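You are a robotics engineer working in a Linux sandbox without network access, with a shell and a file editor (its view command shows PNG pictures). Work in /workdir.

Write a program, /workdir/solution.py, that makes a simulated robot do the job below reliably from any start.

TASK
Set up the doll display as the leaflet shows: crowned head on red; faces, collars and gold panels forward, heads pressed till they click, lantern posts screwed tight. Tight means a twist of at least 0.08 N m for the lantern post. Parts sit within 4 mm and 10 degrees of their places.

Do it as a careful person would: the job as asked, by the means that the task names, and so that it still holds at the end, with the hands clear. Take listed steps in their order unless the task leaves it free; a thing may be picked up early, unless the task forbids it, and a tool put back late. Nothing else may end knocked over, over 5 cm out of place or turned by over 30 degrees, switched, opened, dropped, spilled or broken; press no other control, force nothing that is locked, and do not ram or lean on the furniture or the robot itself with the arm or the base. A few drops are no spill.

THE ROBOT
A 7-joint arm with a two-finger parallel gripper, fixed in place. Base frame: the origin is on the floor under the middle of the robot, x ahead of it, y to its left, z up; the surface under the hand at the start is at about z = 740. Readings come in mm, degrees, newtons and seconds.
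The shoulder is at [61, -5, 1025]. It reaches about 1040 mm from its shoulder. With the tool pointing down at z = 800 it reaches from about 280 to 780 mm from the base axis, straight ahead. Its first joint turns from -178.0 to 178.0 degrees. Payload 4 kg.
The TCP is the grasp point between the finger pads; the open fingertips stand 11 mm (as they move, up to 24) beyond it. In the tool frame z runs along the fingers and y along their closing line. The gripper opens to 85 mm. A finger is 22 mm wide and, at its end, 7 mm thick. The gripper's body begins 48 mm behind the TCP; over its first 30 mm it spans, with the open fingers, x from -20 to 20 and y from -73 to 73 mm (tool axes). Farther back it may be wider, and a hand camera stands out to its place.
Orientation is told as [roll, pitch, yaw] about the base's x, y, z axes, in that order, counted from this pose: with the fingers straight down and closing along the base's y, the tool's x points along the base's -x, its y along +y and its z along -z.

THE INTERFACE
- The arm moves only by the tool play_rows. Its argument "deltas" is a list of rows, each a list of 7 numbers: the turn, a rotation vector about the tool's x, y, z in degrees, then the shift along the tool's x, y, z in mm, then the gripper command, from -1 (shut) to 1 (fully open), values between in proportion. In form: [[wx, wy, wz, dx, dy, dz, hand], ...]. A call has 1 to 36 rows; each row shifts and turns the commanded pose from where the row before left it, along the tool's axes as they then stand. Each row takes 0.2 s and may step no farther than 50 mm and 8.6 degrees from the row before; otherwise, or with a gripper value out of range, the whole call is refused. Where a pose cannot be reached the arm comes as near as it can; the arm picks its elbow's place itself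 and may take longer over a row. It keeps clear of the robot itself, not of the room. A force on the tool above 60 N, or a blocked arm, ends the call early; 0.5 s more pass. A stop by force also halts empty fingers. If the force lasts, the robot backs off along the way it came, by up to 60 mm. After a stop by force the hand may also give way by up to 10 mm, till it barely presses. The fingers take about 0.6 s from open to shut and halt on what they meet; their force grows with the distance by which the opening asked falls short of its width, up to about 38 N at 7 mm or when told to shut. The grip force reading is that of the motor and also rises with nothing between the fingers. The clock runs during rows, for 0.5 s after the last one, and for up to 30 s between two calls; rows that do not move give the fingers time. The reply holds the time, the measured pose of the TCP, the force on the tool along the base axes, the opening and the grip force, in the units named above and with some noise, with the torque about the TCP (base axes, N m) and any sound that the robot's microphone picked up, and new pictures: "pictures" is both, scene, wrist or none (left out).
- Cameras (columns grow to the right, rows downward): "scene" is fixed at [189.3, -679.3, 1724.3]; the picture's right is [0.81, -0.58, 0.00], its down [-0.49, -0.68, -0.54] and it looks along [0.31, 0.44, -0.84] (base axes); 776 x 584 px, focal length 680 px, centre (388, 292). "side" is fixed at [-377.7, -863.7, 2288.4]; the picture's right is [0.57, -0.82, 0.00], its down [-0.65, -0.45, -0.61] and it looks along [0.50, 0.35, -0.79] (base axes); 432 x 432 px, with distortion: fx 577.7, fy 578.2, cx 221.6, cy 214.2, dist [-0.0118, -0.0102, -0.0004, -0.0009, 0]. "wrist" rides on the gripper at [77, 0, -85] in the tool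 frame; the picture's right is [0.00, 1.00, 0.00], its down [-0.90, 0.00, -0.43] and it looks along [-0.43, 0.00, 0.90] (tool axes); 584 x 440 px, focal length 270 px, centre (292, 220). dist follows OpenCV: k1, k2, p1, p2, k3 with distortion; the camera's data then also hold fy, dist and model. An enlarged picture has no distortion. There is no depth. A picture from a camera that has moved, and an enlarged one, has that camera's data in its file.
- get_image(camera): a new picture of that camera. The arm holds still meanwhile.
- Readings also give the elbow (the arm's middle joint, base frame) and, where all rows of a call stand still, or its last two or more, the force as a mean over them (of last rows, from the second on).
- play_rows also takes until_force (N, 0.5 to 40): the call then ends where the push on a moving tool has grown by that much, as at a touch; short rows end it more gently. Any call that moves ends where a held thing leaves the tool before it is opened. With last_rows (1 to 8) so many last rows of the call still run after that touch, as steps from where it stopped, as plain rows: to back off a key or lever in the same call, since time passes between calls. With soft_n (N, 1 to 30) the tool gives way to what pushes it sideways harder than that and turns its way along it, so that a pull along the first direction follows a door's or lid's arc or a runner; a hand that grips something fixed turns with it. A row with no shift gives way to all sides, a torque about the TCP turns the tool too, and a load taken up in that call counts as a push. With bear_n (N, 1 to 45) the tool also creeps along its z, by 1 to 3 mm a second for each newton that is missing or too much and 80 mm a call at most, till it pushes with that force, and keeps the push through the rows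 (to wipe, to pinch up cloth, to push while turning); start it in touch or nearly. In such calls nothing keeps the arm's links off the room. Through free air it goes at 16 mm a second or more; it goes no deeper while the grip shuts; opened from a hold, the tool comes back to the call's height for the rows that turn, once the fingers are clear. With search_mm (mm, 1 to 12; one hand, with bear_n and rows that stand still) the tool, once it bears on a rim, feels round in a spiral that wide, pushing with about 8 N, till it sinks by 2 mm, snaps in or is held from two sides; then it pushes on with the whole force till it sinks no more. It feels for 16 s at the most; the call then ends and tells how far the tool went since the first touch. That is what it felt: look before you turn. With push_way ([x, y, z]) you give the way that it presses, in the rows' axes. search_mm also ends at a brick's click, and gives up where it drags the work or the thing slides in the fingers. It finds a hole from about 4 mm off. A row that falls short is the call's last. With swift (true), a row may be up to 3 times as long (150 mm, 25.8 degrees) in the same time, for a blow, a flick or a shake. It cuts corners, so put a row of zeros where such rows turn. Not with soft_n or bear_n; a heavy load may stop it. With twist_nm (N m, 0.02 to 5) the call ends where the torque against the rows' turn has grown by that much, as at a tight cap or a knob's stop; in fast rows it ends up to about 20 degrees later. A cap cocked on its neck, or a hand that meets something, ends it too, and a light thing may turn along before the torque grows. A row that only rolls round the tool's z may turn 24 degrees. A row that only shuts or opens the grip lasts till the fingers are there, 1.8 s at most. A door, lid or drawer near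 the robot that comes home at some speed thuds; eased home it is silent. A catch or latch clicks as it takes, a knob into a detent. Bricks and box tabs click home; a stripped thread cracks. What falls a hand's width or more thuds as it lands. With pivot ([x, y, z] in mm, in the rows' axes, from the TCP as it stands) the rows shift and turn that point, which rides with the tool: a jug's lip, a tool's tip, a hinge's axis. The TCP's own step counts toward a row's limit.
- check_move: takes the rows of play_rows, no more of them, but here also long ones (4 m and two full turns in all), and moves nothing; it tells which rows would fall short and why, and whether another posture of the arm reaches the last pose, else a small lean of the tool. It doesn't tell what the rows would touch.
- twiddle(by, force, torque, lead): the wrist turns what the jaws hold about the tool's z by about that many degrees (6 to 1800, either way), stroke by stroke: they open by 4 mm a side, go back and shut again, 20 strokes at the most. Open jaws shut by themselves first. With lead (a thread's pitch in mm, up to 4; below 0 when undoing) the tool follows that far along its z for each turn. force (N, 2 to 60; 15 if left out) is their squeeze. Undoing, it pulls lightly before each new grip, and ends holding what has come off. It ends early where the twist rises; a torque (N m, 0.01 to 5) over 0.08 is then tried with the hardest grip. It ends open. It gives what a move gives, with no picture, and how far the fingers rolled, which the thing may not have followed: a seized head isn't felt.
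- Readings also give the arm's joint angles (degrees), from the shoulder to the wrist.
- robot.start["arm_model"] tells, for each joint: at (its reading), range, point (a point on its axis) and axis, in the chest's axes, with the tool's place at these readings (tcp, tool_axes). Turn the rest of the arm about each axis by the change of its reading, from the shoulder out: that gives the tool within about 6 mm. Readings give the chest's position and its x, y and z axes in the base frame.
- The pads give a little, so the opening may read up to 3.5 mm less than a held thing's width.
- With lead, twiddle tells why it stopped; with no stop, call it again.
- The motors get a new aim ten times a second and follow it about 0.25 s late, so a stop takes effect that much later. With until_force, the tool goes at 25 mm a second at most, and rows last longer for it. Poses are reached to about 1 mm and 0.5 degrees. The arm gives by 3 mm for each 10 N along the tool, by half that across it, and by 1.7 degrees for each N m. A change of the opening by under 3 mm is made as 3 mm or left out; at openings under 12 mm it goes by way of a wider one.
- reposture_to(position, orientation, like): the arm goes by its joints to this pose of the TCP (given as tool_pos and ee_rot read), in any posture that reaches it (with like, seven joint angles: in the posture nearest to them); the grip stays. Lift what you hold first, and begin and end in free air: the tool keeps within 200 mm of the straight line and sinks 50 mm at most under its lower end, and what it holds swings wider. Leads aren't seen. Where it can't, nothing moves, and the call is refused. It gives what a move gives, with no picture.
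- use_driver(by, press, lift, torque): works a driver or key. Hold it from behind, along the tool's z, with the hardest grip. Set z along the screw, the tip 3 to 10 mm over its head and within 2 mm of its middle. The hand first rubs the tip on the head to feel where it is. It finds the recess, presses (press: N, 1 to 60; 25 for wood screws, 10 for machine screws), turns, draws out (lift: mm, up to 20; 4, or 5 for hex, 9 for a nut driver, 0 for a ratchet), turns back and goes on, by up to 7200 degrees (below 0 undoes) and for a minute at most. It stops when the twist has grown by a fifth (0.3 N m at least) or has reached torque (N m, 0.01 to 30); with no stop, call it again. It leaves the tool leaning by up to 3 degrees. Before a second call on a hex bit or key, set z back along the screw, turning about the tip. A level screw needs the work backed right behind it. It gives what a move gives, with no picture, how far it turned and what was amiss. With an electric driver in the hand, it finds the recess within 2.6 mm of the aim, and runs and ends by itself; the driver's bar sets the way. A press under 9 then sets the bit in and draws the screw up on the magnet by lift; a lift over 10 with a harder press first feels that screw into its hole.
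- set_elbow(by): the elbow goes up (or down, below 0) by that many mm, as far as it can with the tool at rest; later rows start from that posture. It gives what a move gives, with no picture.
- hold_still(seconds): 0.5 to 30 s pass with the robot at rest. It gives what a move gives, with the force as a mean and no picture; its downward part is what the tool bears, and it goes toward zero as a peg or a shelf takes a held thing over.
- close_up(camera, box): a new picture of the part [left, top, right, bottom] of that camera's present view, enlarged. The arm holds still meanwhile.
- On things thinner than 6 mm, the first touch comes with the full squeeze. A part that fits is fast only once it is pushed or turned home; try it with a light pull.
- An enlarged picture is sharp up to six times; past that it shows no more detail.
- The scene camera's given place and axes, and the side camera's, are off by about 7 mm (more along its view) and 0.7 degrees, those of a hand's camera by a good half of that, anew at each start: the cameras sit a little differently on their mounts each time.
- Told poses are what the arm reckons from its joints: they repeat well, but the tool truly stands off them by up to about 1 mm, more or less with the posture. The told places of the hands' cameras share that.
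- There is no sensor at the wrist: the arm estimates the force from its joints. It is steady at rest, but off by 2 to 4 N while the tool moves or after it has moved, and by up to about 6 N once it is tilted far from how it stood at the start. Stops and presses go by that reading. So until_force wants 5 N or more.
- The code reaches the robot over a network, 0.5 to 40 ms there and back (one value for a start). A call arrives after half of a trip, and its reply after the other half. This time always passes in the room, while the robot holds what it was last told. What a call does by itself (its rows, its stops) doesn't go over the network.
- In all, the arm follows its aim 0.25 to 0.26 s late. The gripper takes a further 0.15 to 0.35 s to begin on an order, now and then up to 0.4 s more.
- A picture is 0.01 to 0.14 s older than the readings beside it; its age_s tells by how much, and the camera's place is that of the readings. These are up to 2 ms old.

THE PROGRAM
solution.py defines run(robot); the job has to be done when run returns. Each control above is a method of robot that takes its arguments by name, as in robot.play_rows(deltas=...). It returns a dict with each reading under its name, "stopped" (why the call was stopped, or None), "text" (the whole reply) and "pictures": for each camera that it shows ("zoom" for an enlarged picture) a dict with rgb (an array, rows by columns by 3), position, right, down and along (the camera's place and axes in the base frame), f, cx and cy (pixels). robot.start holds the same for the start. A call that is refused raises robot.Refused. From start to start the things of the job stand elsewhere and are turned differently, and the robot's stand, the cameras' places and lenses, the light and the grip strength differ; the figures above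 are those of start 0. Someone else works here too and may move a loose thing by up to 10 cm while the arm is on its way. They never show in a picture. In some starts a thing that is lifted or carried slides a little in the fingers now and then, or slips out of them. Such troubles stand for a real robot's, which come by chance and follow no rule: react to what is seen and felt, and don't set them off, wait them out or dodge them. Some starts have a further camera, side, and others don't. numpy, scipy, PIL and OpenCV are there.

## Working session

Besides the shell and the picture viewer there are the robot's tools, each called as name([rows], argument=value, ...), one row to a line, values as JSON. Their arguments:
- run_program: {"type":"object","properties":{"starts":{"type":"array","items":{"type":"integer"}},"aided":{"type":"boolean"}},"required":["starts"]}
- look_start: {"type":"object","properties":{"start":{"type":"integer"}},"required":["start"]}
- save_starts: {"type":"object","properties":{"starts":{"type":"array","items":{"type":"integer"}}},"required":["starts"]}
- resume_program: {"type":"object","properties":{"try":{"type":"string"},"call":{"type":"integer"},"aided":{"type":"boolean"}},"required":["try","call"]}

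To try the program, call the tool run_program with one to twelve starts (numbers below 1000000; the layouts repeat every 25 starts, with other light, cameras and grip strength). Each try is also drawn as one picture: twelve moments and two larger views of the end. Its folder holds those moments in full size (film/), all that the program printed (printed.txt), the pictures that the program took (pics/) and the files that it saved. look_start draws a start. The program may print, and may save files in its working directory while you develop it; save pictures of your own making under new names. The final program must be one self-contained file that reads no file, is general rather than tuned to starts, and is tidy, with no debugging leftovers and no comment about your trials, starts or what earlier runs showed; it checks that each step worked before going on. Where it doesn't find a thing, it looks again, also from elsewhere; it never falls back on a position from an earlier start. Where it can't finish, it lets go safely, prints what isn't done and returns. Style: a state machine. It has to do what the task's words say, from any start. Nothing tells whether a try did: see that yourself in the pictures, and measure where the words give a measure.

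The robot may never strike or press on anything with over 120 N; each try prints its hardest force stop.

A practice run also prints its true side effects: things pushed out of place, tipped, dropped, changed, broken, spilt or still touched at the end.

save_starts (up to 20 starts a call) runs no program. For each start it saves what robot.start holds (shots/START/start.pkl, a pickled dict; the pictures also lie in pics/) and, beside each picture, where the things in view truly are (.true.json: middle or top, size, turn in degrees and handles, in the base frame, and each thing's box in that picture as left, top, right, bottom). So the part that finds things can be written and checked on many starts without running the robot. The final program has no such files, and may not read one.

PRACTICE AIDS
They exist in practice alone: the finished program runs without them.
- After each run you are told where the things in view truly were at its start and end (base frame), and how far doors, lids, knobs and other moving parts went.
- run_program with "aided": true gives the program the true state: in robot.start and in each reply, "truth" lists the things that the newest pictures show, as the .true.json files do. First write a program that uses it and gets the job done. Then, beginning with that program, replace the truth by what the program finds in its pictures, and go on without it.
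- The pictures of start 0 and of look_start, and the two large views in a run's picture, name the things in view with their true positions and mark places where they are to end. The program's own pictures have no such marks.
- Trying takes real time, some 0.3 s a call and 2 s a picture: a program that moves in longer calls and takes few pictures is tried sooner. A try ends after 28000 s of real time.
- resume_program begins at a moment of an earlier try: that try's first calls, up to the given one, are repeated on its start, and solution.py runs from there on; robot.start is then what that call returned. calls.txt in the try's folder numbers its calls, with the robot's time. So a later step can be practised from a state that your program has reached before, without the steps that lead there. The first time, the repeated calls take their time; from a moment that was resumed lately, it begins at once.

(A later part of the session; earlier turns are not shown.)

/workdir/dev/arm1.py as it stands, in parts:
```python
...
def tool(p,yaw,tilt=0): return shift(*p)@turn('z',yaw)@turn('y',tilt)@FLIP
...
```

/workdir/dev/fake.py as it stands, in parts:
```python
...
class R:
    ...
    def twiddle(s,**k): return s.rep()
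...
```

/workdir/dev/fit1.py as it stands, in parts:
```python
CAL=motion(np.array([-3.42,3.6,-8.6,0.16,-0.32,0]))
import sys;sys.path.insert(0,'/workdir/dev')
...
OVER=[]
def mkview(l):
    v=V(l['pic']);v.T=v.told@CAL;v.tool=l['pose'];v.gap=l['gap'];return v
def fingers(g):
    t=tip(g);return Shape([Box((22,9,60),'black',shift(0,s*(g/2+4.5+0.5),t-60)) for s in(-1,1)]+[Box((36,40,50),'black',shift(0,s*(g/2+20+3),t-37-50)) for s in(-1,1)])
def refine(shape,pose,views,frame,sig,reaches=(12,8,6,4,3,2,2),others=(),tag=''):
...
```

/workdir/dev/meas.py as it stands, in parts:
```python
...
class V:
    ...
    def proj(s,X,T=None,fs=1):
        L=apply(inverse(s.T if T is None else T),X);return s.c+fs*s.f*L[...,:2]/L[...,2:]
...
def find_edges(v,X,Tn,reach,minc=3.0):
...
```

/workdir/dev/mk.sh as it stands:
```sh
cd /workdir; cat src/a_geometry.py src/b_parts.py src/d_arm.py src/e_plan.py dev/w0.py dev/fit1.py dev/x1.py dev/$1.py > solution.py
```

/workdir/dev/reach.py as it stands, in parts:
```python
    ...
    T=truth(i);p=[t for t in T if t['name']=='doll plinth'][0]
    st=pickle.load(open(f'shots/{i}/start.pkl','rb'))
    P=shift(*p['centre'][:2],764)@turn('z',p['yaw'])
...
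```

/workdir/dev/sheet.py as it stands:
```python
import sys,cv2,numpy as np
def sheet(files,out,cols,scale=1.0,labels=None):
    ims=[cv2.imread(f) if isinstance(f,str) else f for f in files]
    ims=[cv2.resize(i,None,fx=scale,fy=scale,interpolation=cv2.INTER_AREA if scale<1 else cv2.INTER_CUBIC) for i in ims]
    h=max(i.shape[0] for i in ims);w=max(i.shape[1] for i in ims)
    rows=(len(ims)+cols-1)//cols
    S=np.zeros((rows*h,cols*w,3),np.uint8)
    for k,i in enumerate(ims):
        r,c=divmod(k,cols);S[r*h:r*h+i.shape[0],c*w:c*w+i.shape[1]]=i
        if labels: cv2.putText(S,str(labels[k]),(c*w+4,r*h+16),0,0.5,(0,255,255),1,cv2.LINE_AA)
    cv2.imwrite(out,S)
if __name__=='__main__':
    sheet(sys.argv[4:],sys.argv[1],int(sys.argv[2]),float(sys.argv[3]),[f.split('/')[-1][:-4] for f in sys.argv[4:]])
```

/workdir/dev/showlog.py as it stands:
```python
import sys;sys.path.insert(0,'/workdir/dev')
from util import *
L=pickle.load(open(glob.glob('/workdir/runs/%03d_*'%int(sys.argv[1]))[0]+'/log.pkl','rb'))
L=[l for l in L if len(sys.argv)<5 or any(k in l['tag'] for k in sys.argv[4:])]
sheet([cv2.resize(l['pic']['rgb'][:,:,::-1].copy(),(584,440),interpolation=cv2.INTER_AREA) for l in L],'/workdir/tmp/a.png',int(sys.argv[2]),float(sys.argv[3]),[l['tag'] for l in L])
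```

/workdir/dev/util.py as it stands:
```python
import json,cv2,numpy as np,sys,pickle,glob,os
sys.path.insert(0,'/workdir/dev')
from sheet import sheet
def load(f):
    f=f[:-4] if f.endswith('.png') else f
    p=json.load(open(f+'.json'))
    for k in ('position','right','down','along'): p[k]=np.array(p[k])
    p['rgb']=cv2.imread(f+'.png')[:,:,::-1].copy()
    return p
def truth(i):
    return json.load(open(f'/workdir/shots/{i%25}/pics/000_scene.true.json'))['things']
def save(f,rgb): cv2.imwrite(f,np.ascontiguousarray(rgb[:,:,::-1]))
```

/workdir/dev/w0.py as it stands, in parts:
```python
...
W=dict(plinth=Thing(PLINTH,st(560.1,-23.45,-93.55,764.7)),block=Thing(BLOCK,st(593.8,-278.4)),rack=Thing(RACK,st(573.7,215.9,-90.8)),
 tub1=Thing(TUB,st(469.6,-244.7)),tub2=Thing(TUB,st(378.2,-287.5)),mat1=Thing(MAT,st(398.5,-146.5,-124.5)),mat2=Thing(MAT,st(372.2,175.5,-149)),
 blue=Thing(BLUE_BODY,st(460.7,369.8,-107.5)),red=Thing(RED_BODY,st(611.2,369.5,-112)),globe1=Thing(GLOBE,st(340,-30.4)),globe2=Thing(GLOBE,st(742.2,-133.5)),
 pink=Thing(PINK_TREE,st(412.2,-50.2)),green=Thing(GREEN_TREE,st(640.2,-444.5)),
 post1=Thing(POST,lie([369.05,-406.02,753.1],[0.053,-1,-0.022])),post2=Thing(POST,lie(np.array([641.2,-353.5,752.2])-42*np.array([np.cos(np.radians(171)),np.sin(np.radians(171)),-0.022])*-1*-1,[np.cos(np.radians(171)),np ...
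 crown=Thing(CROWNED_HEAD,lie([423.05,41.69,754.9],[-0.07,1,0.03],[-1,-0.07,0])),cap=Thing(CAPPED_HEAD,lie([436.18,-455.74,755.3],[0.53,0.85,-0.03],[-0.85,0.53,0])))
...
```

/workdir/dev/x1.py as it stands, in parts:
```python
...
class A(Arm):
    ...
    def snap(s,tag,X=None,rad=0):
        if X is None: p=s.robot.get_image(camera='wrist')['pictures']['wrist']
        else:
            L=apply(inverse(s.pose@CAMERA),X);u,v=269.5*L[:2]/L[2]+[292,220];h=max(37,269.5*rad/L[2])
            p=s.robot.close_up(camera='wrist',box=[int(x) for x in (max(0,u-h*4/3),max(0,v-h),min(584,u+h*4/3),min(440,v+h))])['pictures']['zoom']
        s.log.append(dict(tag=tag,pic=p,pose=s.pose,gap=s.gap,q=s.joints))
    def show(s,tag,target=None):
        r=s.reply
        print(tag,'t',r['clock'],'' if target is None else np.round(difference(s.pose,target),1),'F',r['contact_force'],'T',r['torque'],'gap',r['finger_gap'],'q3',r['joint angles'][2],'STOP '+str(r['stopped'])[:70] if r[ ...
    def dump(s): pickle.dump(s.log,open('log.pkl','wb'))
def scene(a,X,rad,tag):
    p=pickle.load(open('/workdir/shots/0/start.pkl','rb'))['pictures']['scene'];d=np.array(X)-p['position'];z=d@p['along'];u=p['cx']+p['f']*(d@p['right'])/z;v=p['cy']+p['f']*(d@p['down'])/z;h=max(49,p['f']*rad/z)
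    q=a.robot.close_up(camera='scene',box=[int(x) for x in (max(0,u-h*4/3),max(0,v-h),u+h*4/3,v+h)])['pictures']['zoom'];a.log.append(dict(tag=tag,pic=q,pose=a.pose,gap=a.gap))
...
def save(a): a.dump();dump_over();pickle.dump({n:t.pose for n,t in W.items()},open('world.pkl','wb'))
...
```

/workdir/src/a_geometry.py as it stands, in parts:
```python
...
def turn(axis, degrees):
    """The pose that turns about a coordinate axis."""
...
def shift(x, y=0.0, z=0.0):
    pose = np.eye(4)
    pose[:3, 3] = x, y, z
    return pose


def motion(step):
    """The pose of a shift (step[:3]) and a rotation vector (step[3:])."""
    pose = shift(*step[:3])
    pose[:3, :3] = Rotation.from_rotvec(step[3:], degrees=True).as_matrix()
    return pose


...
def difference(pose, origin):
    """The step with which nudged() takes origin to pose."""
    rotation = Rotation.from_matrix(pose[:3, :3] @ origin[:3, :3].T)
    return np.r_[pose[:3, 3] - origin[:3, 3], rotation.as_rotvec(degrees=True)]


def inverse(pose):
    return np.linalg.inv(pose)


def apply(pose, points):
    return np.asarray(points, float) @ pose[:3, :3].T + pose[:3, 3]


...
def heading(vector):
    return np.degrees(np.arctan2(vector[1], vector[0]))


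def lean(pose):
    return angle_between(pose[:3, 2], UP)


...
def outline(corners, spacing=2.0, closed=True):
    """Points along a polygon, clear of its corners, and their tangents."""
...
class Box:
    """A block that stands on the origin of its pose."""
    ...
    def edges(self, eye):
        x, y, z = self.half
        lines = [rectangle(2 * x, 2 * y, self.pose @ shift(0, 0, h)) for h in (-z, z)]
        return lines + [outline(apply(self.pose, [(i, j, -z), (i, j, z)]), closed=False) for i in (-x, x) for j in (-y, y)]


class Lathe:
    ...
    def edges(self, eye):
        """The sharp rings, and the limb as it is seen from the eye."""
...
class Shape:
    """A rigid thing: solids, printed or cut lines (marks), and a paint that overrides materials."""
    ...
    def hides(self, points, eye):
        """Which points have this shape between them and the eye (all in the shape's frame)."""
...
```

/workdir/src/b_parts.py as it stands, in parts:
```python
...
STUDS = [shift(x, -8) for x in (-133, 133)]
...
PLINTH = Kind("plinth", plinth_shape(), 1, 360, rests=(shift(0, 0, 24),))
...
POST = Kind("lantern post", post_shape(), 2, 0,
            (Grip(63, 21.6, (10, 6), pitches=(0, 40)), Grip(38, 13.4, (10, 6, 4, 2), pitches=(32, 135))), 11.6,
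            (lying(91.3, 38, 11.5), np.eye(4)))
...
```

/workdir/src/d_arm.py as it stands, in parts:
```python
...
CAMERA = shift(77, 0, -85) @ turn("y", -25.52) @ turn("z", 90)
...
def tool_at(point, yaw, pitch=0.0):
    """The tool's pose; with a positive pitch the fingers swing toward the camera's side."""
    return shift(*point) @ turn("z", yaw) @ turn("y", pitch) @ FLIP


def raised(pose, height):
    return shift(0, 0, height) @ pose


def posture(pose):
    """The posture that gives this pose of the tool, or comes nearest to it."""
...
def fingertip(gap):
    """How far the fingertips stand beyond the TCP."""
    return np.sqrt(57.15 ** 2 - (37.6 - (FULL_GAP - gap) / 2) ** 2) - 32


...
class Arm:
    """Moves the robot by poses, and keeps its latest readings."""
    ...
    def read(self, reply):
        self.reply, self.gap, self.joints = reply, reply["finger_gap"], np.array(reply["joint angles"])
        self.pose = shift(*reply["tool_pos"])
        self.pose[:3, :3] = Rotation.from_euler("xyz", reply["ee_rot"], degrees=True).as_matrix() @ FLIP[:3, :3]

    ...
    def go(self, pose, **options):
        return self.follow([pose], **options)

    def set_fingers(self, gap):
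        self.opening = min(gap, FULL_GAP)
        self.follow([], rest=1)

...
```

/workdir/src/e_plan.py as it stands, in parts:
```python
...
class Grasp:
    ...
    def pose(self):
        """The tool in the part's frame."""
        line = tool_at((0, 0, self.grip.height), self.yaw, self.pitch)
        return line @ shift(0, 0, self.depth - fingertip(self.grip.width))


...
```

```bash
cd /workdir; python3 dev/showlog.py 11 4 0.8; python3 dev/sheet.py tmp/b.png 1 1 tmp/a.png runs/011_start0/over.png
```

```text
(no output)
```

View /workdir/tmp/b.png

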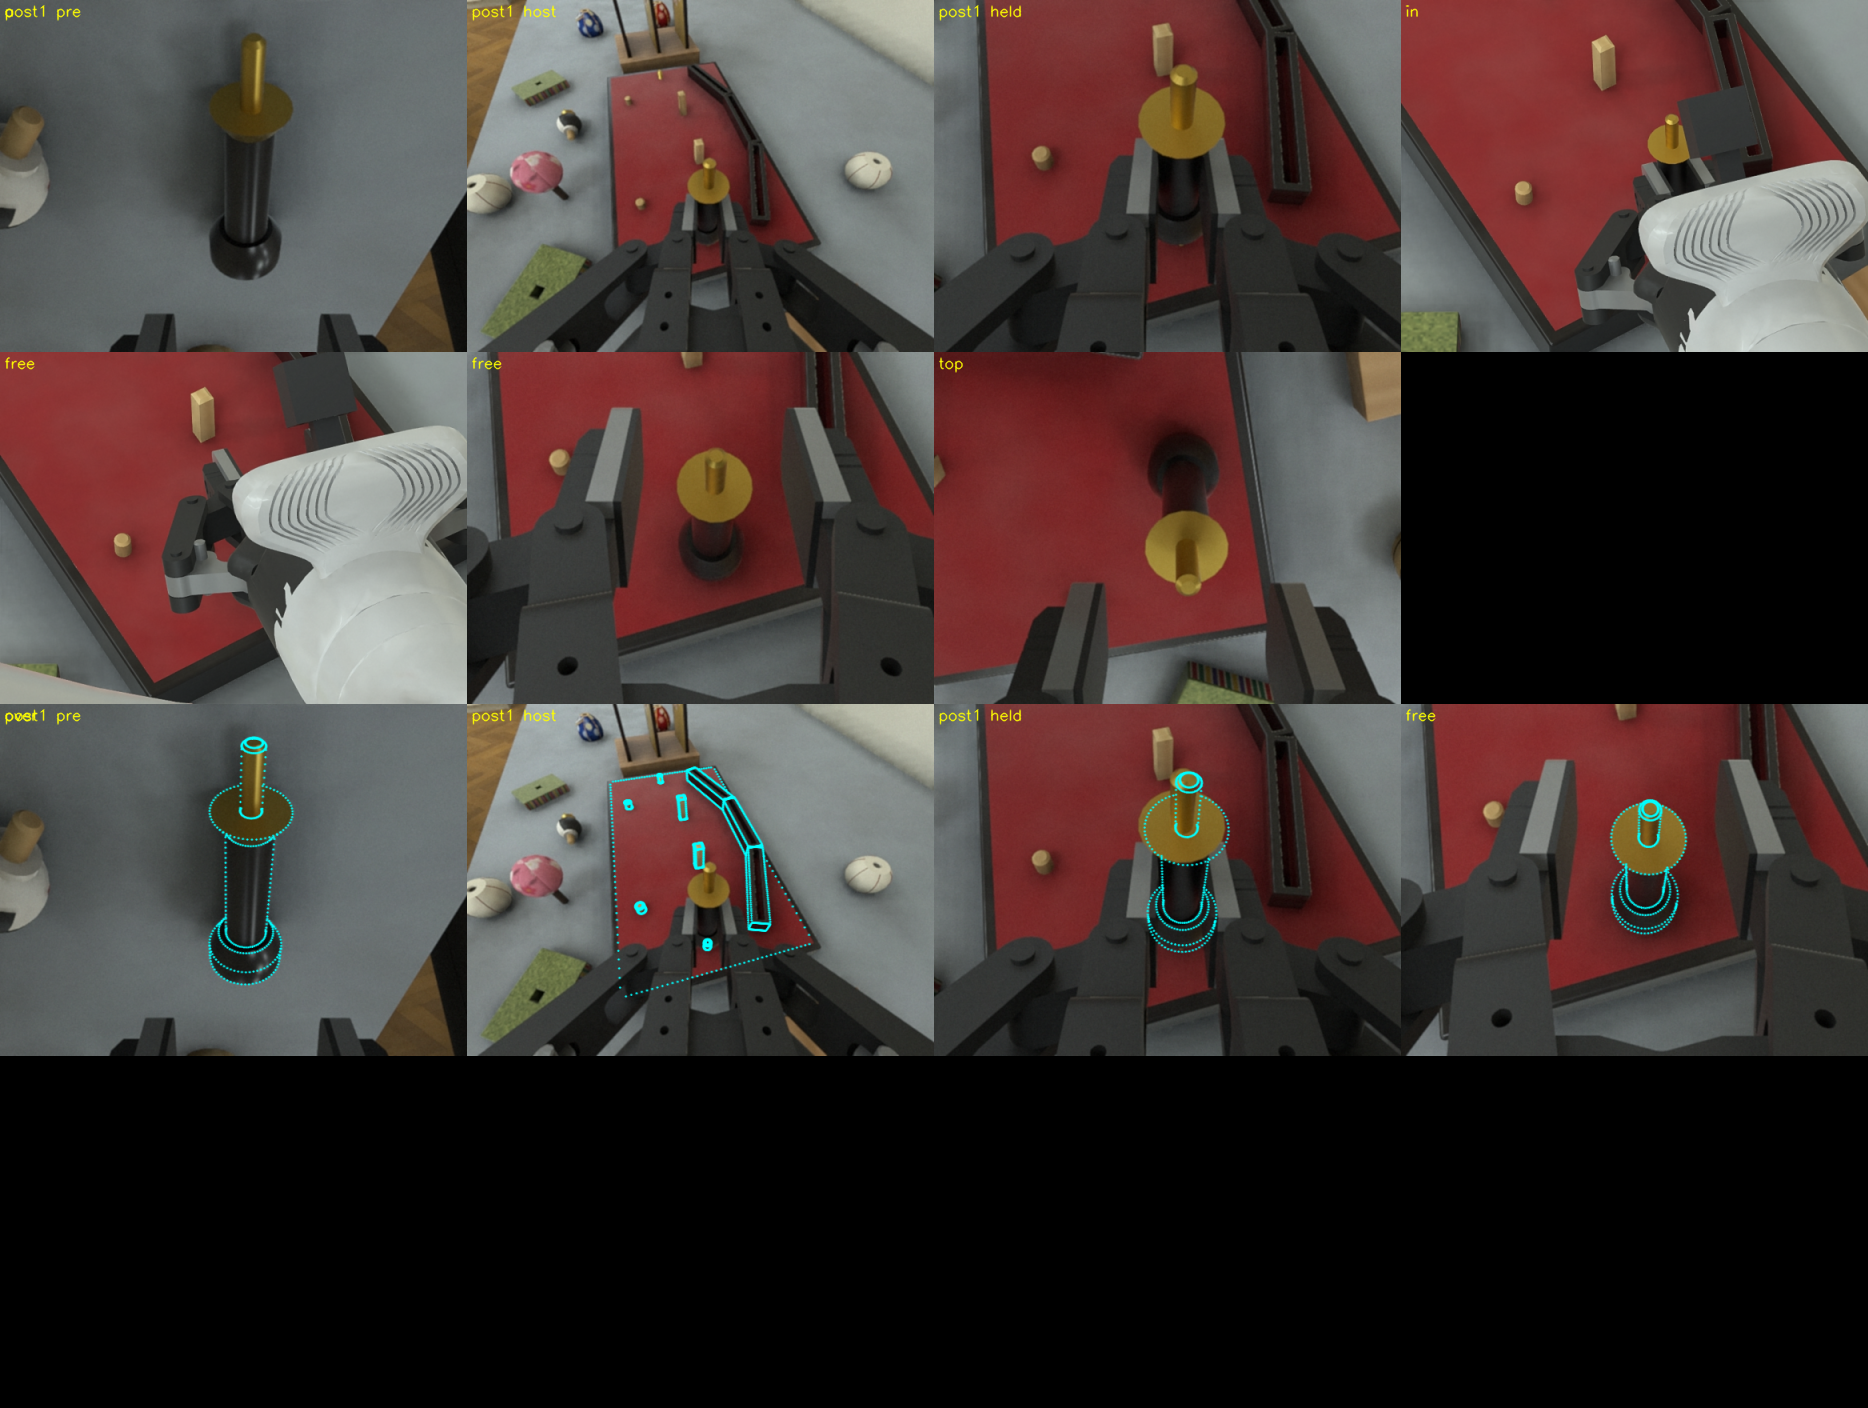

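```bash
cd /workdir; cat > dev/t2.py <<'EOF'
for f in ('src/a_geometry','src/b_parts','src/d_arm','src/e_plan','dev/w0','dev/fit1','dev/x1'): exec(open('/workdir/'+f+'.py').read())
L6=pickle.load(open('/workdir/runs/006_start0/log.pkl','rb'));L7=pickle.load(open('/workdir/runs/007_start0/log.pkl','rb'));L11=pickle.load(open('/workdir/runs/011_start0/log.pkl','rb'))
for l in L6: l['pose']=shift(*l['p']);l['pose'][:3,:3]=l['R']
P=W['plinth'].pose
for l in [l for l in L6+L7+L11 if l['tag'] in('plinth','cal','post1 host')]:
    T=l['pose'];v=mkview(l)
    print('yaw',round(heading(-T[:3,0])),'tilt',round(180-lean(T)),T[:3,3],(inverse(T@CAMERA)@v.told)[:3,3],end='')
    refine(PLINTH.shape,P,[v],shift(*P[:3,3]),(5,5,3,0,0,3),reaches=(5,4,3,2,2,1.5))
for l in [l for l in L6 if l['tag'] in('fingers','fingersz')]+[l for l in L11 if l['tag'] in ('post1 held','top','free') and l['pic']['rgb'].shape[1]==584]:
    v=mkview(l);g=l['gap'];t=fingertip(g)
    S=Shape([Box((22,7.5,37.5),'k',shift(0,s*(g/2+3.75),t-37.5),crisp=False) for s in(-1,1)],[outline([(11,s*(g/2+y),t-37.5),(11,s*(g/2+y),t)],closed=False) for s in(-1,1) for y in (0,7.5)]+[outline([(11,s*(g/2),t),(11,s*(g/2+7.5),t)],closed=False) for s in(-1,1)])
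    v.gap=300;fingers=lambda g:Shape([Box((1,1,1),'k',shift(0,0,-500))])
    print(l['tag'],g,end='');refine(S,l['pose'],[v],l['pose'],(0,3,3,0,0,0),reaches=(8,6,4,3,2,2),tag=l['tag'])
sheet([o[1] for o in OVER[-9:]],'tmp/a.png',3)
EOF
python3 dev/t2.py
```

```text
yaw -180 tilt 0 [545.7 -25.2 988.3] [-1.53  0.6   0.7 ]   fit  [-0.29 -0.05  0.17  0.   -0.    0.05] sd [0.12 0.11 0.35 0.   0.   0.07] res 0.33 1932
yaw 90 tilt 0 [561.1  -9.4 988.2] [0.68 1.1  0.6 ]   fit  [-0.16 -0.14 -0.35 -0.   -0.    0.05] sd [0.1  0.13 0.37 0.   0.   0.07] res 0.27 1819
yaw 20 tilt 0 [575.2 -19.8 987.6] [ 1.98  0.24 -0.44]   fit  [-0.28  0.39  0.17 -0.   -0.    0.05] sd [0.12 0.12 0.36 0.   0.   0.07] res 0.33 1868
yaw -90 tilt 0 [561.  -40.6 988.1] [-0.65 -1.81 -0.49]   fit  [-0.36 -0.23 -0.28  0.   -0.   -0.04] sd [0.12 0.13 0.38 0.   0.   0.07] res 0.35 1805
yaw -20 tilt 0 [575.3 -30.1 988.2] [ 1.16 -1.31 -0.03]   fit  [-0.31 -0.1   0.25 -0.    0.   -0.01] sd [0.12 0.13 0.36 0.   0.   0.07] res 0.4 1887
yaw -180 tilt 20 [472.2 -24.5 969.3] [-1.23  0.46  0.25]   fit  [-0.15 -0.11  0.14  0.    0.    0.07] sd [0.12 0.12 0.36 0.   0.   0.07] res 0.32 1893
yaw -180 tilt 15 [584.1 -25.1 948. ] [-2.43  0.23  0.91]   fit  [-0.05  0.21  0.29  0.   -0.   -0.01] sd [0.12 0.1  0.23 0.   0.   0.06] res 0.31 1975
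yaw -180 tilt 0 [531.3 -25.1 917.3] [-1.81  0.74  0.65]   fit  [-0.31  0.07  0.17  0.   -0.    0.  ] sd [0.08 0.09 0.21 0.   0.   0.05] res 0.31 1897
yaw -180 tilt 0 [559.7 130.9 960.2] [-1.5   0.67  0.57]   fit  [-0.26 -0.13 -0.15  0.   -0.   -0.03] sd [0.12 0.21 0.31 0.   0.   0.07] res 0.33 1899
yaw -180 tilt 0 [ 559.2 -179.9  959.6] [-1.56  0.53  0.63]   fit  [ 0.1   0.21 -0.25 -0.   -0.   -0.01] sd [0.12 0.2  0.3  0.   0.   0.07] res 0.31 1897
yaw -180 tilt 0 [469.6 -24.4 960.2] [-1.52  0.74  0.53]   fit  [-0.45 -0.2   0.08  0.    0.    0.03] sd [0.1  0.1  0.29 0.   0.   0.06] res 0.29 1456
yaw 90 tilt 0 [ 540.  -130.4  960.3] [0.54 1.68 0.99]   fit  [-0.24  0.03  0.26 -0.   -0.    0.08] sd [0.11 0.22 0.35 0.   0.   0.07] res 0.29 1940
yaw -90 tilt 0 [579.6  80.  960.2] [-0.83 -1.6  -0.25]   fit  [-0.36  0.2   0.41  0.   -0.   -0.05] sd [0.12 0.22 0.37 0.   0.   0.08] res 0.32 2018
yaw 180 tilt 25 [599.9 -25.2 929.5] [-1.46  0.77  0.04]   fit  [-0.32 -0.15 -0.23 -0.   -0.    0.11] sd [0.13 0.11 0.33 0.   0.   0.08] res 0.31 1635
yaw 30 tilt 0 [560.   60.3 959.5] [2.35 0.19 0.32]   fit  [-0.15 -0.34  0.34  0.   -0.    0.07] sd [0.11 0.11 0.28 0.   0.   0.06] res 0.31 1880
yaw -108 tilt 60 [ 537.2 -172.8  840.4] [-1.16 -1.02  0.88]   fit  [-0.92 -0.29  0.35 -0.   -0.    0.15] sd [0.11 0.23 0.25 0.   0.   0.08] res 0.37 1662
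fingers 85.2   fit fingers [ 0.   -0.56  0.23  0.   -0.   -0.  ] sd [0.   0.23 2.75 0.   0.   0.  ] res 0.99 48
fingersz 85.2   fit fingersz [ 0.   -0.47  1.77 -0.    0.    0.  ] sd [0.   0.14 1.01 0.   0.   0.  ] res 0.17 23
fingers 40.8   fit fingers [-0.    0.11 -0.11 -0.   -0.   -0.  ] sd [0.   0.21 1.6  0.   0.   0.  ] res 0.88 55
fingersz 40.8   fit fingersz [-0.    0.16  0.45 -0.   -0.    0.  ] sd [0.   0.13 1.33 0.   0.   0.  ] res 0.53 35
fingers 0.0   fit fingers [-0.    0.06 -0.   -0.   -0.   -0.  ] sd [0.   0.15 3.   0.   0.   0.  ] res 0.07 41
fingersz 0.0   fit fingersz [ 0.    0.08  0.11  0.   -0.    0.  ] sd [0.   0.09 2.5  0.   0.   0.  ] res 0.12 42
post1 held 14.0   fit post1 held [-0.   -0.11  0.12 -0.    0.    0.  ] sd [0.   0.11 2.38 0.   0.   0.  ] res 0.76 35
free 35.6   fit free [-0.    0.02 -1.6  -0.   -0.    0.  ] sd [0.   0.08 0.27 0.   0.   0.  ] res 0.08 41
top 35.6   fit top [ 0.   -0.07 -0.   -0.    0.    0.  ] sd [0.   0.08 3.   0.   0.   0.  ] res 0.35 37
```

```bash
cd /workdir
cat > dev/t3.py <<'EOF'
for f in ('src/a_geometry','src/b_parts','src/d_arm','src/e_plan','dev/w0','dev/fit1','dev/x1'): exec(open('/workdir/'+f+'.py').read())
for i in range(0,25,3):
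    st=pickle.load(open(f'shots/{i}/start.pkl','rb'));a=Arm(type('R',(),dict(start=st)));v=V(st['pictures']['wrist']);print(i,difference(inverse(a.pose@CAMERA)@v.told,np.eye(4)),v.f,a.pose[:3,3],a.joints,'post',posture(a.pose).round())
L6=pickle.load(open('/workdir/runs/006_start0/log.pkl','rb'));L7=pickle.load(open('/workdir/runs/007_start0/log.pkl','rb'));L11=pickle.load(open('/workdir/runs/011_start0/log.pkl','rb'))
for l in L6: l['pose']=shift(*l['p']);l['pose'][:3,:3]=l['R']
Ls=[l for l in L6+L7+L11 if l['tag'] in('plinth','cal','post1 host')]
A_=[];
for l in Ls: print(difference(V(l['pic']).told,l['pose']@CAMERA),l['pose'][:3,3])
Vs=[mkview(l) for l in Ls];x=np.r_[-3.4,3.6,-8.6,.16,-.32,0,561,-25,764,0,0,-93.55]
for reach in (6,4,3,2,2):
    obs=[]
    P=shift(*x[6:9])@turn('z',x[11])@turn('x',x[9])@turn('y',x[10])
    for v in Vs:
        v.T=v.tool@CAMERA@motion(x[:6]);eye=v.T[:3,3];X,Tn=PLINTH.shape.edges(apply(inverse(P),eye));Wd=apply(P,X);ok,u,n,b=find_edges(v,Wd,Tn@P[:3,:3].T,reach)
        ok&=~fingers(v.gap).hides(apply(inverse(v.tool),Wd),apply(inverse(v.tool),eye));obs.append((X[ok],u[ok],n[ok]))
    def res(x): 
        P=shift(*x[6:9])@turn('z',x[11])@turn('x',x[9])@turn('y',x[10])
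        return np.concatenate([np.sum((v.proj(apply(P,X),v.tool@CAMERA@motion(x[:6]))-u)*n,1) for v,(X,u,n) in zip(Vs,obs)])
    x=least_squares(res,x,loss='cauchy',f_scale=reach/4).x
print(x)
for v in Vs:
    v.T=v.tool@CAMERA@motion(x[:6]);refine(PLINTH.shape,P,[v],shift(*P[:3,3]),(5,5,3,0,0,3),reaches=(3,2,2,1.5))
EOF
python3 dev/t3.py
```

```text
0 [ 1.6  -0.41 -0.53  0.   -0.07  0.02] 269.5 [ 527.7 -129.4  985.5] [  10.8   30.4   42.8   84.   -21.    73.8 -146. ] post [ -15.   27.   83.   -0.   70. -165.]
3 [ 1.5  -1.66 -0.01 -0.06  0.03  0.04] 269.5 [ 525.5  139.6 1008.8] [-10.8  33.3 -47.4  78.8  24.4  78.3 143.2] post [ 17.  26.  80.   0.  74. 163.]
6 [ 1.37  1.33  1.04  0.13 -0.07  0.1 ] 269.5 [ 459.2  -21.  1063.5] [123.7 -42.8  81.1  90.6  42.5  95.6 139.2] post [  -3.   13.   89.   -0.   78. -177.]
9 [-1.32  1.72  1.04  0.08  0.07  0.01] 269.5 [ 538.3   75.2 1004. ] [-21.9  35.8 -54.8  79.6  29.2  79.3 147.2] post [  9.  26.  81.   0.  73. 171.]
12 [ 0.53  1.01  1.14  0.01 -0.04 -0.04] 269.5 [ 501.8  131.9 1048.1] [-12.   27.9 -46.5  78.5  20.1  82.  146.1] post [ 17.  21.  80.   0.  79. 163.]
15 [-0.07  1.36  1.09  0.06 -0.    0.01] 269.5 [ 451.9   85.2 1084.7] [-32.2  24.  -66.7  84.   22.   86.3 145.9] post [ 12.  12.  85.   0.  82. 168.]
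18 [-1.1  -1.53 -0.51  0.06 -0.01 -0.09] 269.5 [ 513.1 -179.3 1036.1] [   0.    27.2   35.6   76.9  -15.6   80.8 -145. ] post [ -22.   25.   76.   -0.   79. -158.]
21 [-0.7   1.63  1.   -0.   -0.02  0.04] 269.5 [ 447.1   84.1 1083.3] [-34.1  24.6 -69.9  84.9  23.   86.4 144.6] post [ 12.  12.  86.   0.  82. 168.]
24 [ 0.24 -1.4  -0.56  0.07  0.06  0.03] 269.5 [ 501.5 -301.3 1000.4] [ -20.5   33.7   25.6   70.6  -14.2   78.7 -134.9] post [ -34.   33.   70.   -0.   77. -146.]
[-0.85  1.53 -0.36 -0.01 -0.02 -0.09] [545.7 -25.2 988.3]
[-0.69  1.25 -0.07 -0.03 -0.04 -0.02] [561.1  -9.4 988.2]
[-0.65  1.87  0.5  -0.02 -0.04 -0.04] [575.2 -19.8 987.6]
[-0.65  1.85 -0.33 -0.01  0.02 -0.05] [561.  -40.6 988.1]
[-0.72  1.5  -0.53  0.   -0.05 -0.06] [575.3 -30.1 988.2]
[-0.48  1.23 -0.21 -0.01 -0.01 -0.04] [472.2 -24.5 969.3]
[-0.77  2.43 -0.54 -0.05 -0.01  0.02] [584.1 -25.1 948. ]
[-0.95  1.81 -0.27 -0.01  0.02 -0.1 ] [531.3 -25.1 917.3]
[-0.85  1.5  -0.23 -0.07 -0.12 -0.03] [559.7 130.9 960.2]
[-0.75  1.56 -0.33 -0.03 -0.08 -0.12] [ 559.2 -179.9  959.6]
[-0.9   1.52 -0.17 -0.02 -0.02 -0.08] [469.6 -24.4 960.2]
[-0.53  1.95 -0.17 -0.06  0.03 -0.03] [ 540.  -130.4  960.3]
[-0.82  1.55 -0.47  0.06 -0.08 -0.07] [579.6  80.  960.2]
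[-0.77  1.47 -0.04 -0.06 -0.09 -0.01] [599.9 -25.2 929.5]
[-0.91  2.19 -0.2  -0.08 -0.05 -0.12] [560.   60.3 959.5]
[-0.68  1.64 -0.15  0.04 -0.04 -0.04] [ 537.2 -172.8  840.4]
[ -3.65   3.74  -8.05   0.23  -0.27   0.02 560.42 -25.08 764.57   0.17  -0.04 -93.46]
   fit  [ 0.06 -0.1   0.12  0.   -0.    0.06] sd [0.12 0.11 0.36 0.   0.   0.07] res 0.34 1938
   fit  [-0.02  0.27 -0.39 -0.    0.   -0.  ] sd [0.1  0.13 0.37 0.   0.   0.07] res 0.29 1859
   fit  [-0.18  0.3  -0.37 -0.    0.    0.  ] sd [0.11 0.12 0.34 0.   0.   0.07] res 0.32 1889
   fit  [ 0.14 -0.31 -0.31  0.   -0.   -0.05] sd [0.11 0.14 0.39 0.   0.   0.08] res 0.36 1816
   fit  [-0.09  0.1   0.21  0.    0.   -0.04] sd [0.12 0.13 0.37 0.   0.   0.07] res 0.39 1872
   fit  [0.12 0.25 0.03 0.   0.   0.01] sd [0.12 0.12 0.36 0.   0.   0.07] res 0.32 1889
   fit  [ 0.19 -0.27  0.47 -0.   -0.   -0.05] sd [0.12 0.1  0.23 0.   0.   0.06] res 0.3 1967
   fit  [ 0.25 -0.16 -0.08  0.   -0.    0.04] sd [0.08 0.09 0.21 0.   0.   0.05] res 0.3 1902
   fit  [-0.16  0.09 -0.29  0.   -0.   -0.04] sd [0.12 0.21 0.31 0.   0.   0.07] res 0.34 1895
   fit  [-0.12  0.01 -0.02 -0.    0.   -0.  ] sd [0.12 0.19 0.29 0.   0.   0.07] res 0.3 1890
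   fit  [-0.02 -0.    0.01  0.    0.    0.03] sd [0.1  0.1  0.29 0.   0.   0.06] res 0.3 1459
   fit  [-0.08  0.    0.24 -0.   -0.    0.01] sd [0.11 0.21 0.34 0.   0.   0.07] res 0.28 1945
   fit  [ 0.04 -0.09  0.39  0.   -0.   -0.03] sd [0.11 0.23 0.38 0.   0.   0.08] res 0.34 2026
   fit  [-0.06  0.19 -0.42 -0.   -0.    0.03] sd [0.12 0.11 0.32 0.   0.   0.08] res 0.31 1620
   fit  [ 0.28 -0.28 -0.01  0.    0.    0.09] sd [0.11 0.11 0.28 0.   0.   0.06] res 0.33 1874
   fit  [-0.57 -0.03  0.23  0.   -0.    0.04] sd [0.11 0.25 0.25 0.   0.   0.08] res 0.36 1615
```

```bash
cd /workdir; python3 - <<'EOF'
s=open('/workdir/dev/fit1.py').read()
s=s.replace("CAL=motion(np.array([-3.42,3.6,-8.6,0.16,-0.32,0]))","CAL=motion(np.array([-3.65,3.74,-8.05,0.23,-0.27,0.02]))").replace("v.T=v.told@CAL","v.T=l['pose']@CAMERA@CAL")
open('/workdir/dev/fit1.py','w').write(s)
open('/workdir/dev/w0.py','a').write("for t in W.values(): t.pose=shift(0.5,-1.6,-0.2)@t.pose\n")
EOF
cat > dev/e7.py <<'EOF'
def run(robot):
    t0=time.time();a=A(robot);a.opening=36;th=W['post1']
    try:
        G=a.pose;a.go(raised(G,40));a.snap('host');H=W['plinth']
        H.pose=refine(H.kind.shape,H.pose,[mkview(a.log[-1])],H.pose,(5,5,0,0,0,3),reaches=(5,4,3,2,2,1.5))
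        P=H.pose@STUDS[1];th.pose=raised(P,3.3)
        def meas(tag):
            a.snap(tag,th.centre,50);th.pose=refine(POST.shape,th.pose,[mkview(a.log[-1])],P,(1,1,5,3,3,0),tag=tag);print('  post in stud frame',difference(inverse(P)@th.pose,np.eye(4)))
        meas('top')
        G=tool_at(apply(th.pose,[0,0,63+24-10]),165);a.go(G,stride=10);a.show('top',G)
        a.read(robot.twiddle(by=360,force=15,torque=0.15,lead=1));a.aim=a.pose;a.show('tw',G);print(a.reply['text']);print('real',time.time()-t0)
        a.go(raised(a.pose,40));meas('after 1');a.go(raised(a.aim,-40))
        a.read(robot.twiddle(by=1440,force=15,torque=0.15,lead=1));a.aim=a.pose;a.show('tw',G);print('real',time.time()-t0)
        a.go(raised(a.pose,40));meas('after 2')
    finally: save(a)
EOF
sh dev/mk.sh e7
```

```text
(no output)
```

resume_program(try="011_start0", call=20)

```text
start 0: the program ran to its end; ended at 134 s after 11 calls; force stops 0; side effects: none; picture: runs/012_start0/film.png
truly, at the start (base frame, mm): doll plinth middle [561.0, -25.0, 768.0], turned -93.0 degrees; screen panel middle [524.0, 215.0, 806.0], turned -91.0 degrees; screen panel middle [574.0, 214.0, 806.0], turned -91.0 degrees; screen panel middle [624.0, 214.0, 806.0], turned -91.0 degrees; rush mat middle [399.0, -148.0, 747.0], turned -124.0 degrees; blue doll body middle [461.0, 368.0, 761.0], turned -108.0 degrees; tree tub middle [470.0, -246.0, 753.0], turned -126.0 degrees; green toy tree middle [641.0, -446.0, 775.0], turned 40.0 degrees; lantern globe middle [743.0, -135.0, 757.0], turned 59.0 degrees; rush mat middle [373.0, 174.0, 747.0], turned -149.0 degrees; red doll body middle [612.0, 368.0, 761.0], turned -112.0 degrees; tree tub middle [379.0, -289.0, 753.0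], turned -85.0 degrees; pink toy tree middle [413.0, -52.0, 775.0], turned 61.0 degrees; lantern globe middle [341.0, -32.0, 757.0], turned -2.0 degrees; capped doll head middle [447.0, -441.0, 754.0], turned 18.0 degrees; lantern post middle [642.0, -355.0, 752.0], turned 171.0 degrees
truly, at the end (base frame, mm): doll plinth middle [560.0, -25.0, 768.0], turned -94.0 degrees; screen panel middle [524.0, 215.0, 806.0], turned -91.0 degrees; screen panel middle [574.0, 214.0, 806.0], turned -91.0 degrees; screen panel middle [624.0, 214.0, 806.0], turned -91.0 degrees; rush mat middle [399.0, -148.0, 747.0], turned -124.0 degrees; blue doll body middle [461.0, 368.0, 761.0], turned -108.0 degrees; tree tub middle [470.0, -246.0, 753.0], turned -126.0 degrees; green toy tree middle [641.0, -446.0, 775.0], turned 40.0 degrees; lantern globe middle [743.0, -135.0, 757.0], turned 59.0 degrees; rush mat middle [373.0, 174.0, 747.0], turned -149.0 degrees; red doll body middle [612.0, 368.0, 761.0], turned -112.0 degrees; tree tub middle [379.0, -289.0, 753.0], turned -85.0 degrees; pink toy tree middle [413.0, -52.0, 775.0], turned 61.0 degrees; lantern globe middle [341.0, -32.0, 757.0], turned -2.0 degrees; capped doll head middle [447.0, -441.0, 754.0], turned 18.0 degrees; lantern post middle [642.0, -355.0, 752.0], turned 171.0 degrees
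   fit  [-0.14 -0.7  -0.    0.   -0.    0.02] sd [0.09 0.08 0.   0.   0.   0.06] res 0.25 1570
   fit top [-0.06  0.76  3.37 -0.45  0.05 -0.  ] sd [0.11 0.26 0.77 0.2  0.1  0.  ] res 0.53 374
  post in stud frame [-0.05  0.78  6.67 -0.45  0.05 -0.  ]
top t 36.8 [-0.2 -0.2  0.1 -0.1  0.   0.2] F [-1.6, -0.9, 1.7] T [0.1, -0.47, 0.04] gap 35.6 q3 0.1  []
tw t 59.0 [ -1.5   0.5  -1.   -0.3   0.2 179.8] F [-0.7, -1.5, -0.4] T [0.21, -0.28, -0.11] gap 31.6 q3 48.2  [('mean force', [-0.69, -1.38, -0.49]), ('fingers rolled', 360.0), ('strokes', 3)]
clock: 59.0
tool_pos: [543.6, -156.7, 847.2]
ee_rot: [-0.1, -0.2, -15.2]
contact_force: [-0.7, -1.5, -0.4]
mean force: [-0.69, -1.38, -0.49]
torque: [0.21, -0.28, -0.11]
finger_gap: 31.6
grasp_force: 0.3
joint angles: [10.0, 45.6, 48.2, 91.5, -37.9, 60.1, -146.1]
elbow: [361.0, 45.0, 1316.0]
chest position: [-0.1, 0.0, 1024.7]
chest axes: [[1.0, 0.0, 0.0], [0.0, 1.0, 0.0], [0.0, 0.0, 1.0]]
fingers rolled: 360.0
strokes: 3
real 25.650126218795776
   fit after 1 [ 0.01 -1.01 -2.86 -1.53  0.12  0.  ] sd [0.15 0.4  1.39 0.34 0.13 0.  ] res 0.6 223
  post in stud frame [-0.02 -0.05  3.79 -1.98  0.16 -0.  ]
tw t 132.7 [ -1.3  -0.1  -1.6  -0.4  -0.8 159.4] F [-1.0, -1.0, 0.2] T [0.18, -0.29, -0.02] gap 31.6 q3 53.6  [('mean force', [-1.04, -1.07, 0.05]), ('fingers rolled', 920.0), ('strokes', 6)]
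real 115.99159622192383
   fit after 2 [ 0.16 -0.6  -1.81 -0.97  0.09  0.  ] sd [0.22 0.36 1.38 0.32 0.2  0.  ] res 0.6 212
  post in stud frame [ 0.14 -0.59  1.98 -2.95  0.25 -0.  ]
```

```bash
cd /workdir; cat runs/012_start0/calls.txt | tail -15; ls runs/012_start0; python3 dev/showlog.py 12 4 0.8; python3 dev/sheet.py tmp/b.png 1 1 tmp/a.png runs/012_start0/over.png
```

```text
17 27.5 s close_up
18 32.2 s play_rows
19 32.2 s close_up
20 34.3 s play_rows
21 35.0 s play_rows
22 35.0 s get_image
23 35.4 s close_up
24 36.8 s play_rows
25 59.0 s twiddle
26 60.2 s play_rows
27 60.3 s close_up
28 61.0 s play_rows
29 132.7 s twiddle
30 133.9 s play_rows
31 133.9 s close_up
calls.txt
film
film.png
log.pkl
over.png
pics
printed.txt
solution.py
world.pkl
```

View /workdir/tmp/b.png

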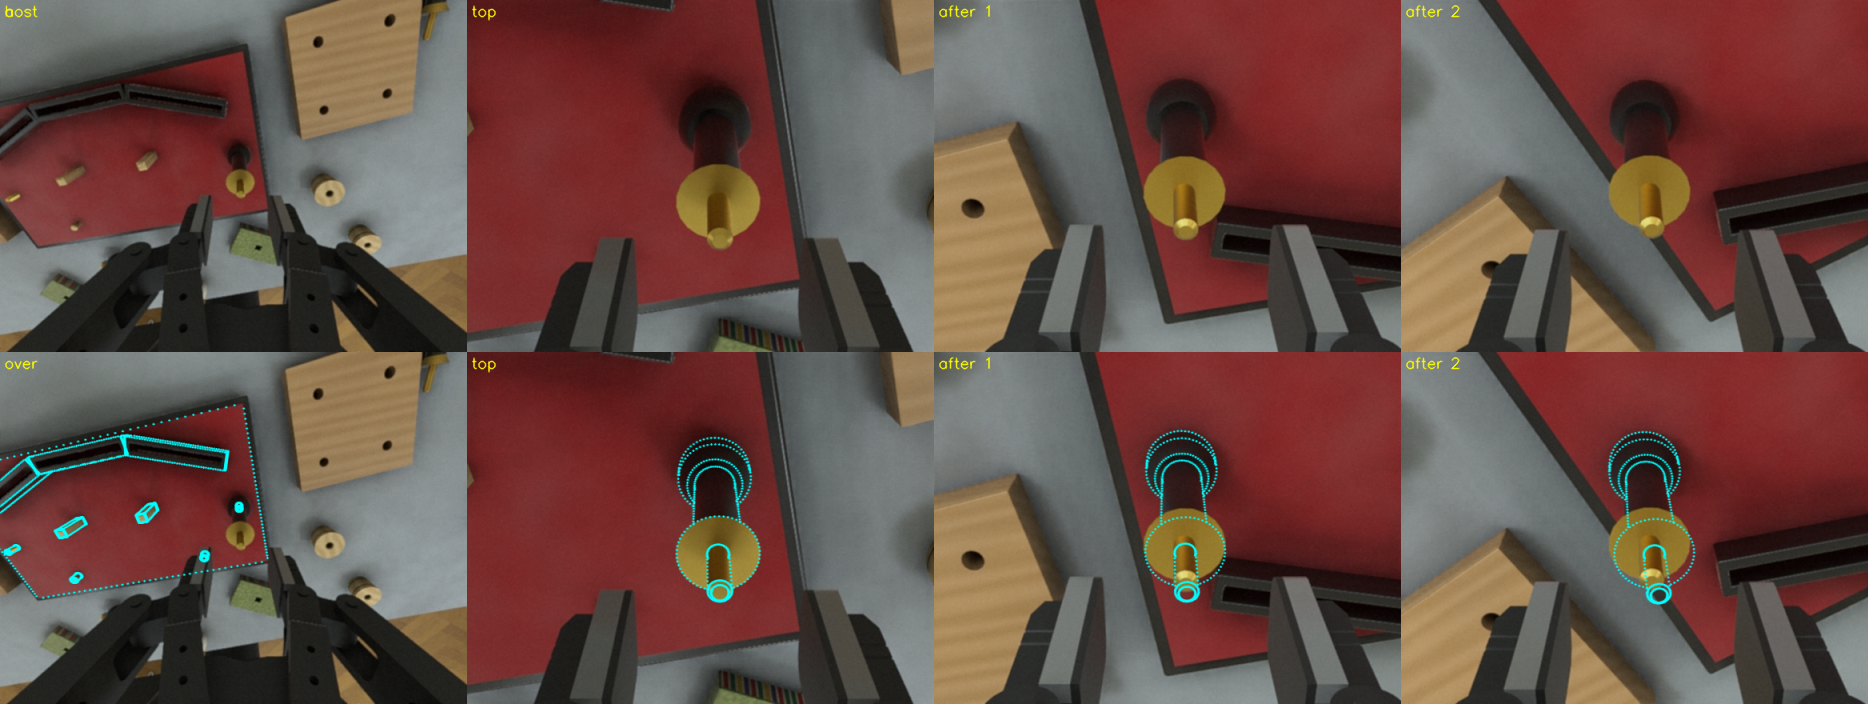

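```bash
cd /workdir; cat > dev/e8.py <<'EOF'
def run(robot):
    a=A(robot);a.opening=31.6;print([l for l in robot.start['text'].split('\n') if 'stop' in l or 'twist' in l or 'sound' in l])
    def tz(tag):
        r=a.reply;print(tag,'t',r['clock'],'yaw',round(heading(a.pose[:3,0]),1),'z',r['tool_pos'][2],'Tz',r['torque'][2],'F',r['contact_force'],'q7',r['joint angles'][6],'gap',r['finger_gap'],r['stopped'] and r['stopped'][:80],[(k,v) for k,v in r.items() if 'sound' in k or 'twist' in k])
    tz('start');a.set_fingers(0);tz('grip')
    for i in range(3): a.go(a.aim@turn('z',-5),sweep=2);tz('undo')
    a.go(a.aim@turn('z',-120),sweep=23);tz('undo fast')
    a.go(a.aim@turn('z',180),sweep=23,twist_nm=0.1);tz('fast')
    a.go(a.aim@turn('z',-60),sweep=23);tz('undo fast')
    a.go(a.aim@turn('z',90),sweep=4,twist_nm=0.1);tz('slow')
    for i in range(12): a.go(a.aim@turn('z',6),sweep=2);tz('more')
    a.set_fingers(32);tz('open');scene(a,a.pose[:3,3],150,'end');a.dump()
EOF
sh dev/mk.sh e8
```

```text
(no output)
```

resume_program(try="012_start0", call=29)

```text
start 0: the program crashed; ended at 144 s after 6 calls; force stops 0; side effects: hd post1 is still touched; picture: runs/013_start0/film.png
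truly, at the start (base frame, mm): doll plinth middle [561.0, -25.0, 768.0], turned -93.0 degrees; screen panel middle [524.0, 215.0, 806.0], turned -91.0 degrees; screen panel middle [574.0, 214.0, 806.0], turned -91.0 degrees; screen panel middle [624.0, 214.0, 806.0], turned -91.0 degrees; rush mat middle [399.0, -148.0, 747.0], turned -124.0 degrees; blue doll body middle [461.0, 368.0, 761.0], turned -108.0 degrees; tree tub middle [470.0, -246.0, 753.0], turned -126.0 degrees; green toy tree middle [641.0, -446.0, 775.0], turned 40.0 degrees; lantern globe middle [743.0, -135.0, 757.0], turned 59.0 degrees; rush mat middle [373.0, 174.0, 747.0], turned -149.0 degrees; red doll body middle [612.0, 368.0, 761.0], turned -112.0 degrees; tree tub middle [379.0, -289.0, 753.0], turned -85.0 degrees; pink toy tree middle [413.0, -52.0, 775.0], turned 61.0 degrees; lantern globe middle [341.0, -32.0, 757.0], turned -2.0 degrees; capped doll head middle [447.0, -441.0, 754.0], turned 18.0 degrees; lantern post middle [642.0, -355.0, 752.0], turned 171.0 degrees
truly, at the end (base frame, mm): doll plinth middle [560.0, -26.0, 768.0], turned -94.0 degrees; screen panel middle [524.0, 215.0, 806.0], turned -91.0 degrees; screen panel middle [574.0, 214.0, 806.0], turned -91.0 degrees; screen panel middle [624.0, 214.0, 806.0], turned -91.0 degrees; rush mat middle [399.0, -148.0, 747.0], turned -124.0 degrees; blue doll body middle [461.0, 368.0, 761.0], turned -108.0 degrees; tree tub middle [470.0, -246.0, 753.0], turned -126.0 degrees; green toy tree middle [641.0, -446.0, 775.0], turned 40.0 degrees; lantern globe middle [743.0, -135.0, 757.0], turned 59.0 degrees; rush mat middle [373.0, 174.0, 747.0], turned -149.0 degrees; red doll body middle [612.0, 368.0, 761.0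], turned -112.0 degrees; tree tub middle [379.0, -289.0, 753.0], turned -85.0 degrees; pink toy tree middle [413.0, -52.0, 775.0], turned 61.0 degrees; lantern globe middle [341.0, -32.0, 757.0], turned -2.0 degrees; capped doll head middle [447.0, -441.0, 754.0], turned 18.0 degrees; lantern post middle [642.0, -355.0, 752.0], turned 171.0 degrees
[]
start t 132.7 yaw 144.4 z 846.5 Tz -0.02 F [-1.0, -1.0, 0.2] q7 -162.5 gap 31.6 None []
grip t 134.0 yaw 144.4 z 846.6 Tz -0.01 F [-1.0, -1.0, 0.2] q7 -162.5 gap 21.6 None []
undo t 135.1 yaw 149.3 z 846.6 Tz -0.14 F [-1.4, -0.9, 1.2] q7 -158.3 gap 21.6 None []
undo t 136.2 yaw 154.2 z 846.6 Tz -0.2 F [-1.0, -1.5, 0.2] q7 -154.1 gap 21.6 None []
undo t 137.3 yaw 159.2 z 846.6 Tz -0.19 F [-0.2, -1.6, -0.4] q7 -149.8 gap 21.6 None []
undo fast t 139.2 yaw -80.3 z 846.9 Tz -0.07 F [-2.1, 0.5, 1.5] q7 -85.7 gap 21.6 None []
Traceback (most recent call last):
  File "solution.py", line 874, in run
    a.go(a.aim@turn('z',180),sweep=23,twist_nm=0.1);tz('fast')
    ~~~~^^^^^^^^^^^^^^^^^^^^^^^^^^^^^^^^^^^^^^^^^^^
  File "solution.py", line 586, in go
    return self.follow([pose], **options)
           ~~~~~~~~~~~^^^^^^^^^^^^^^^^^^^
  File "solution.py", line 579, in follow
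    raise Trouble("a pose was out of reach")
<run_path>.Trouble: a pose was out of reach
```

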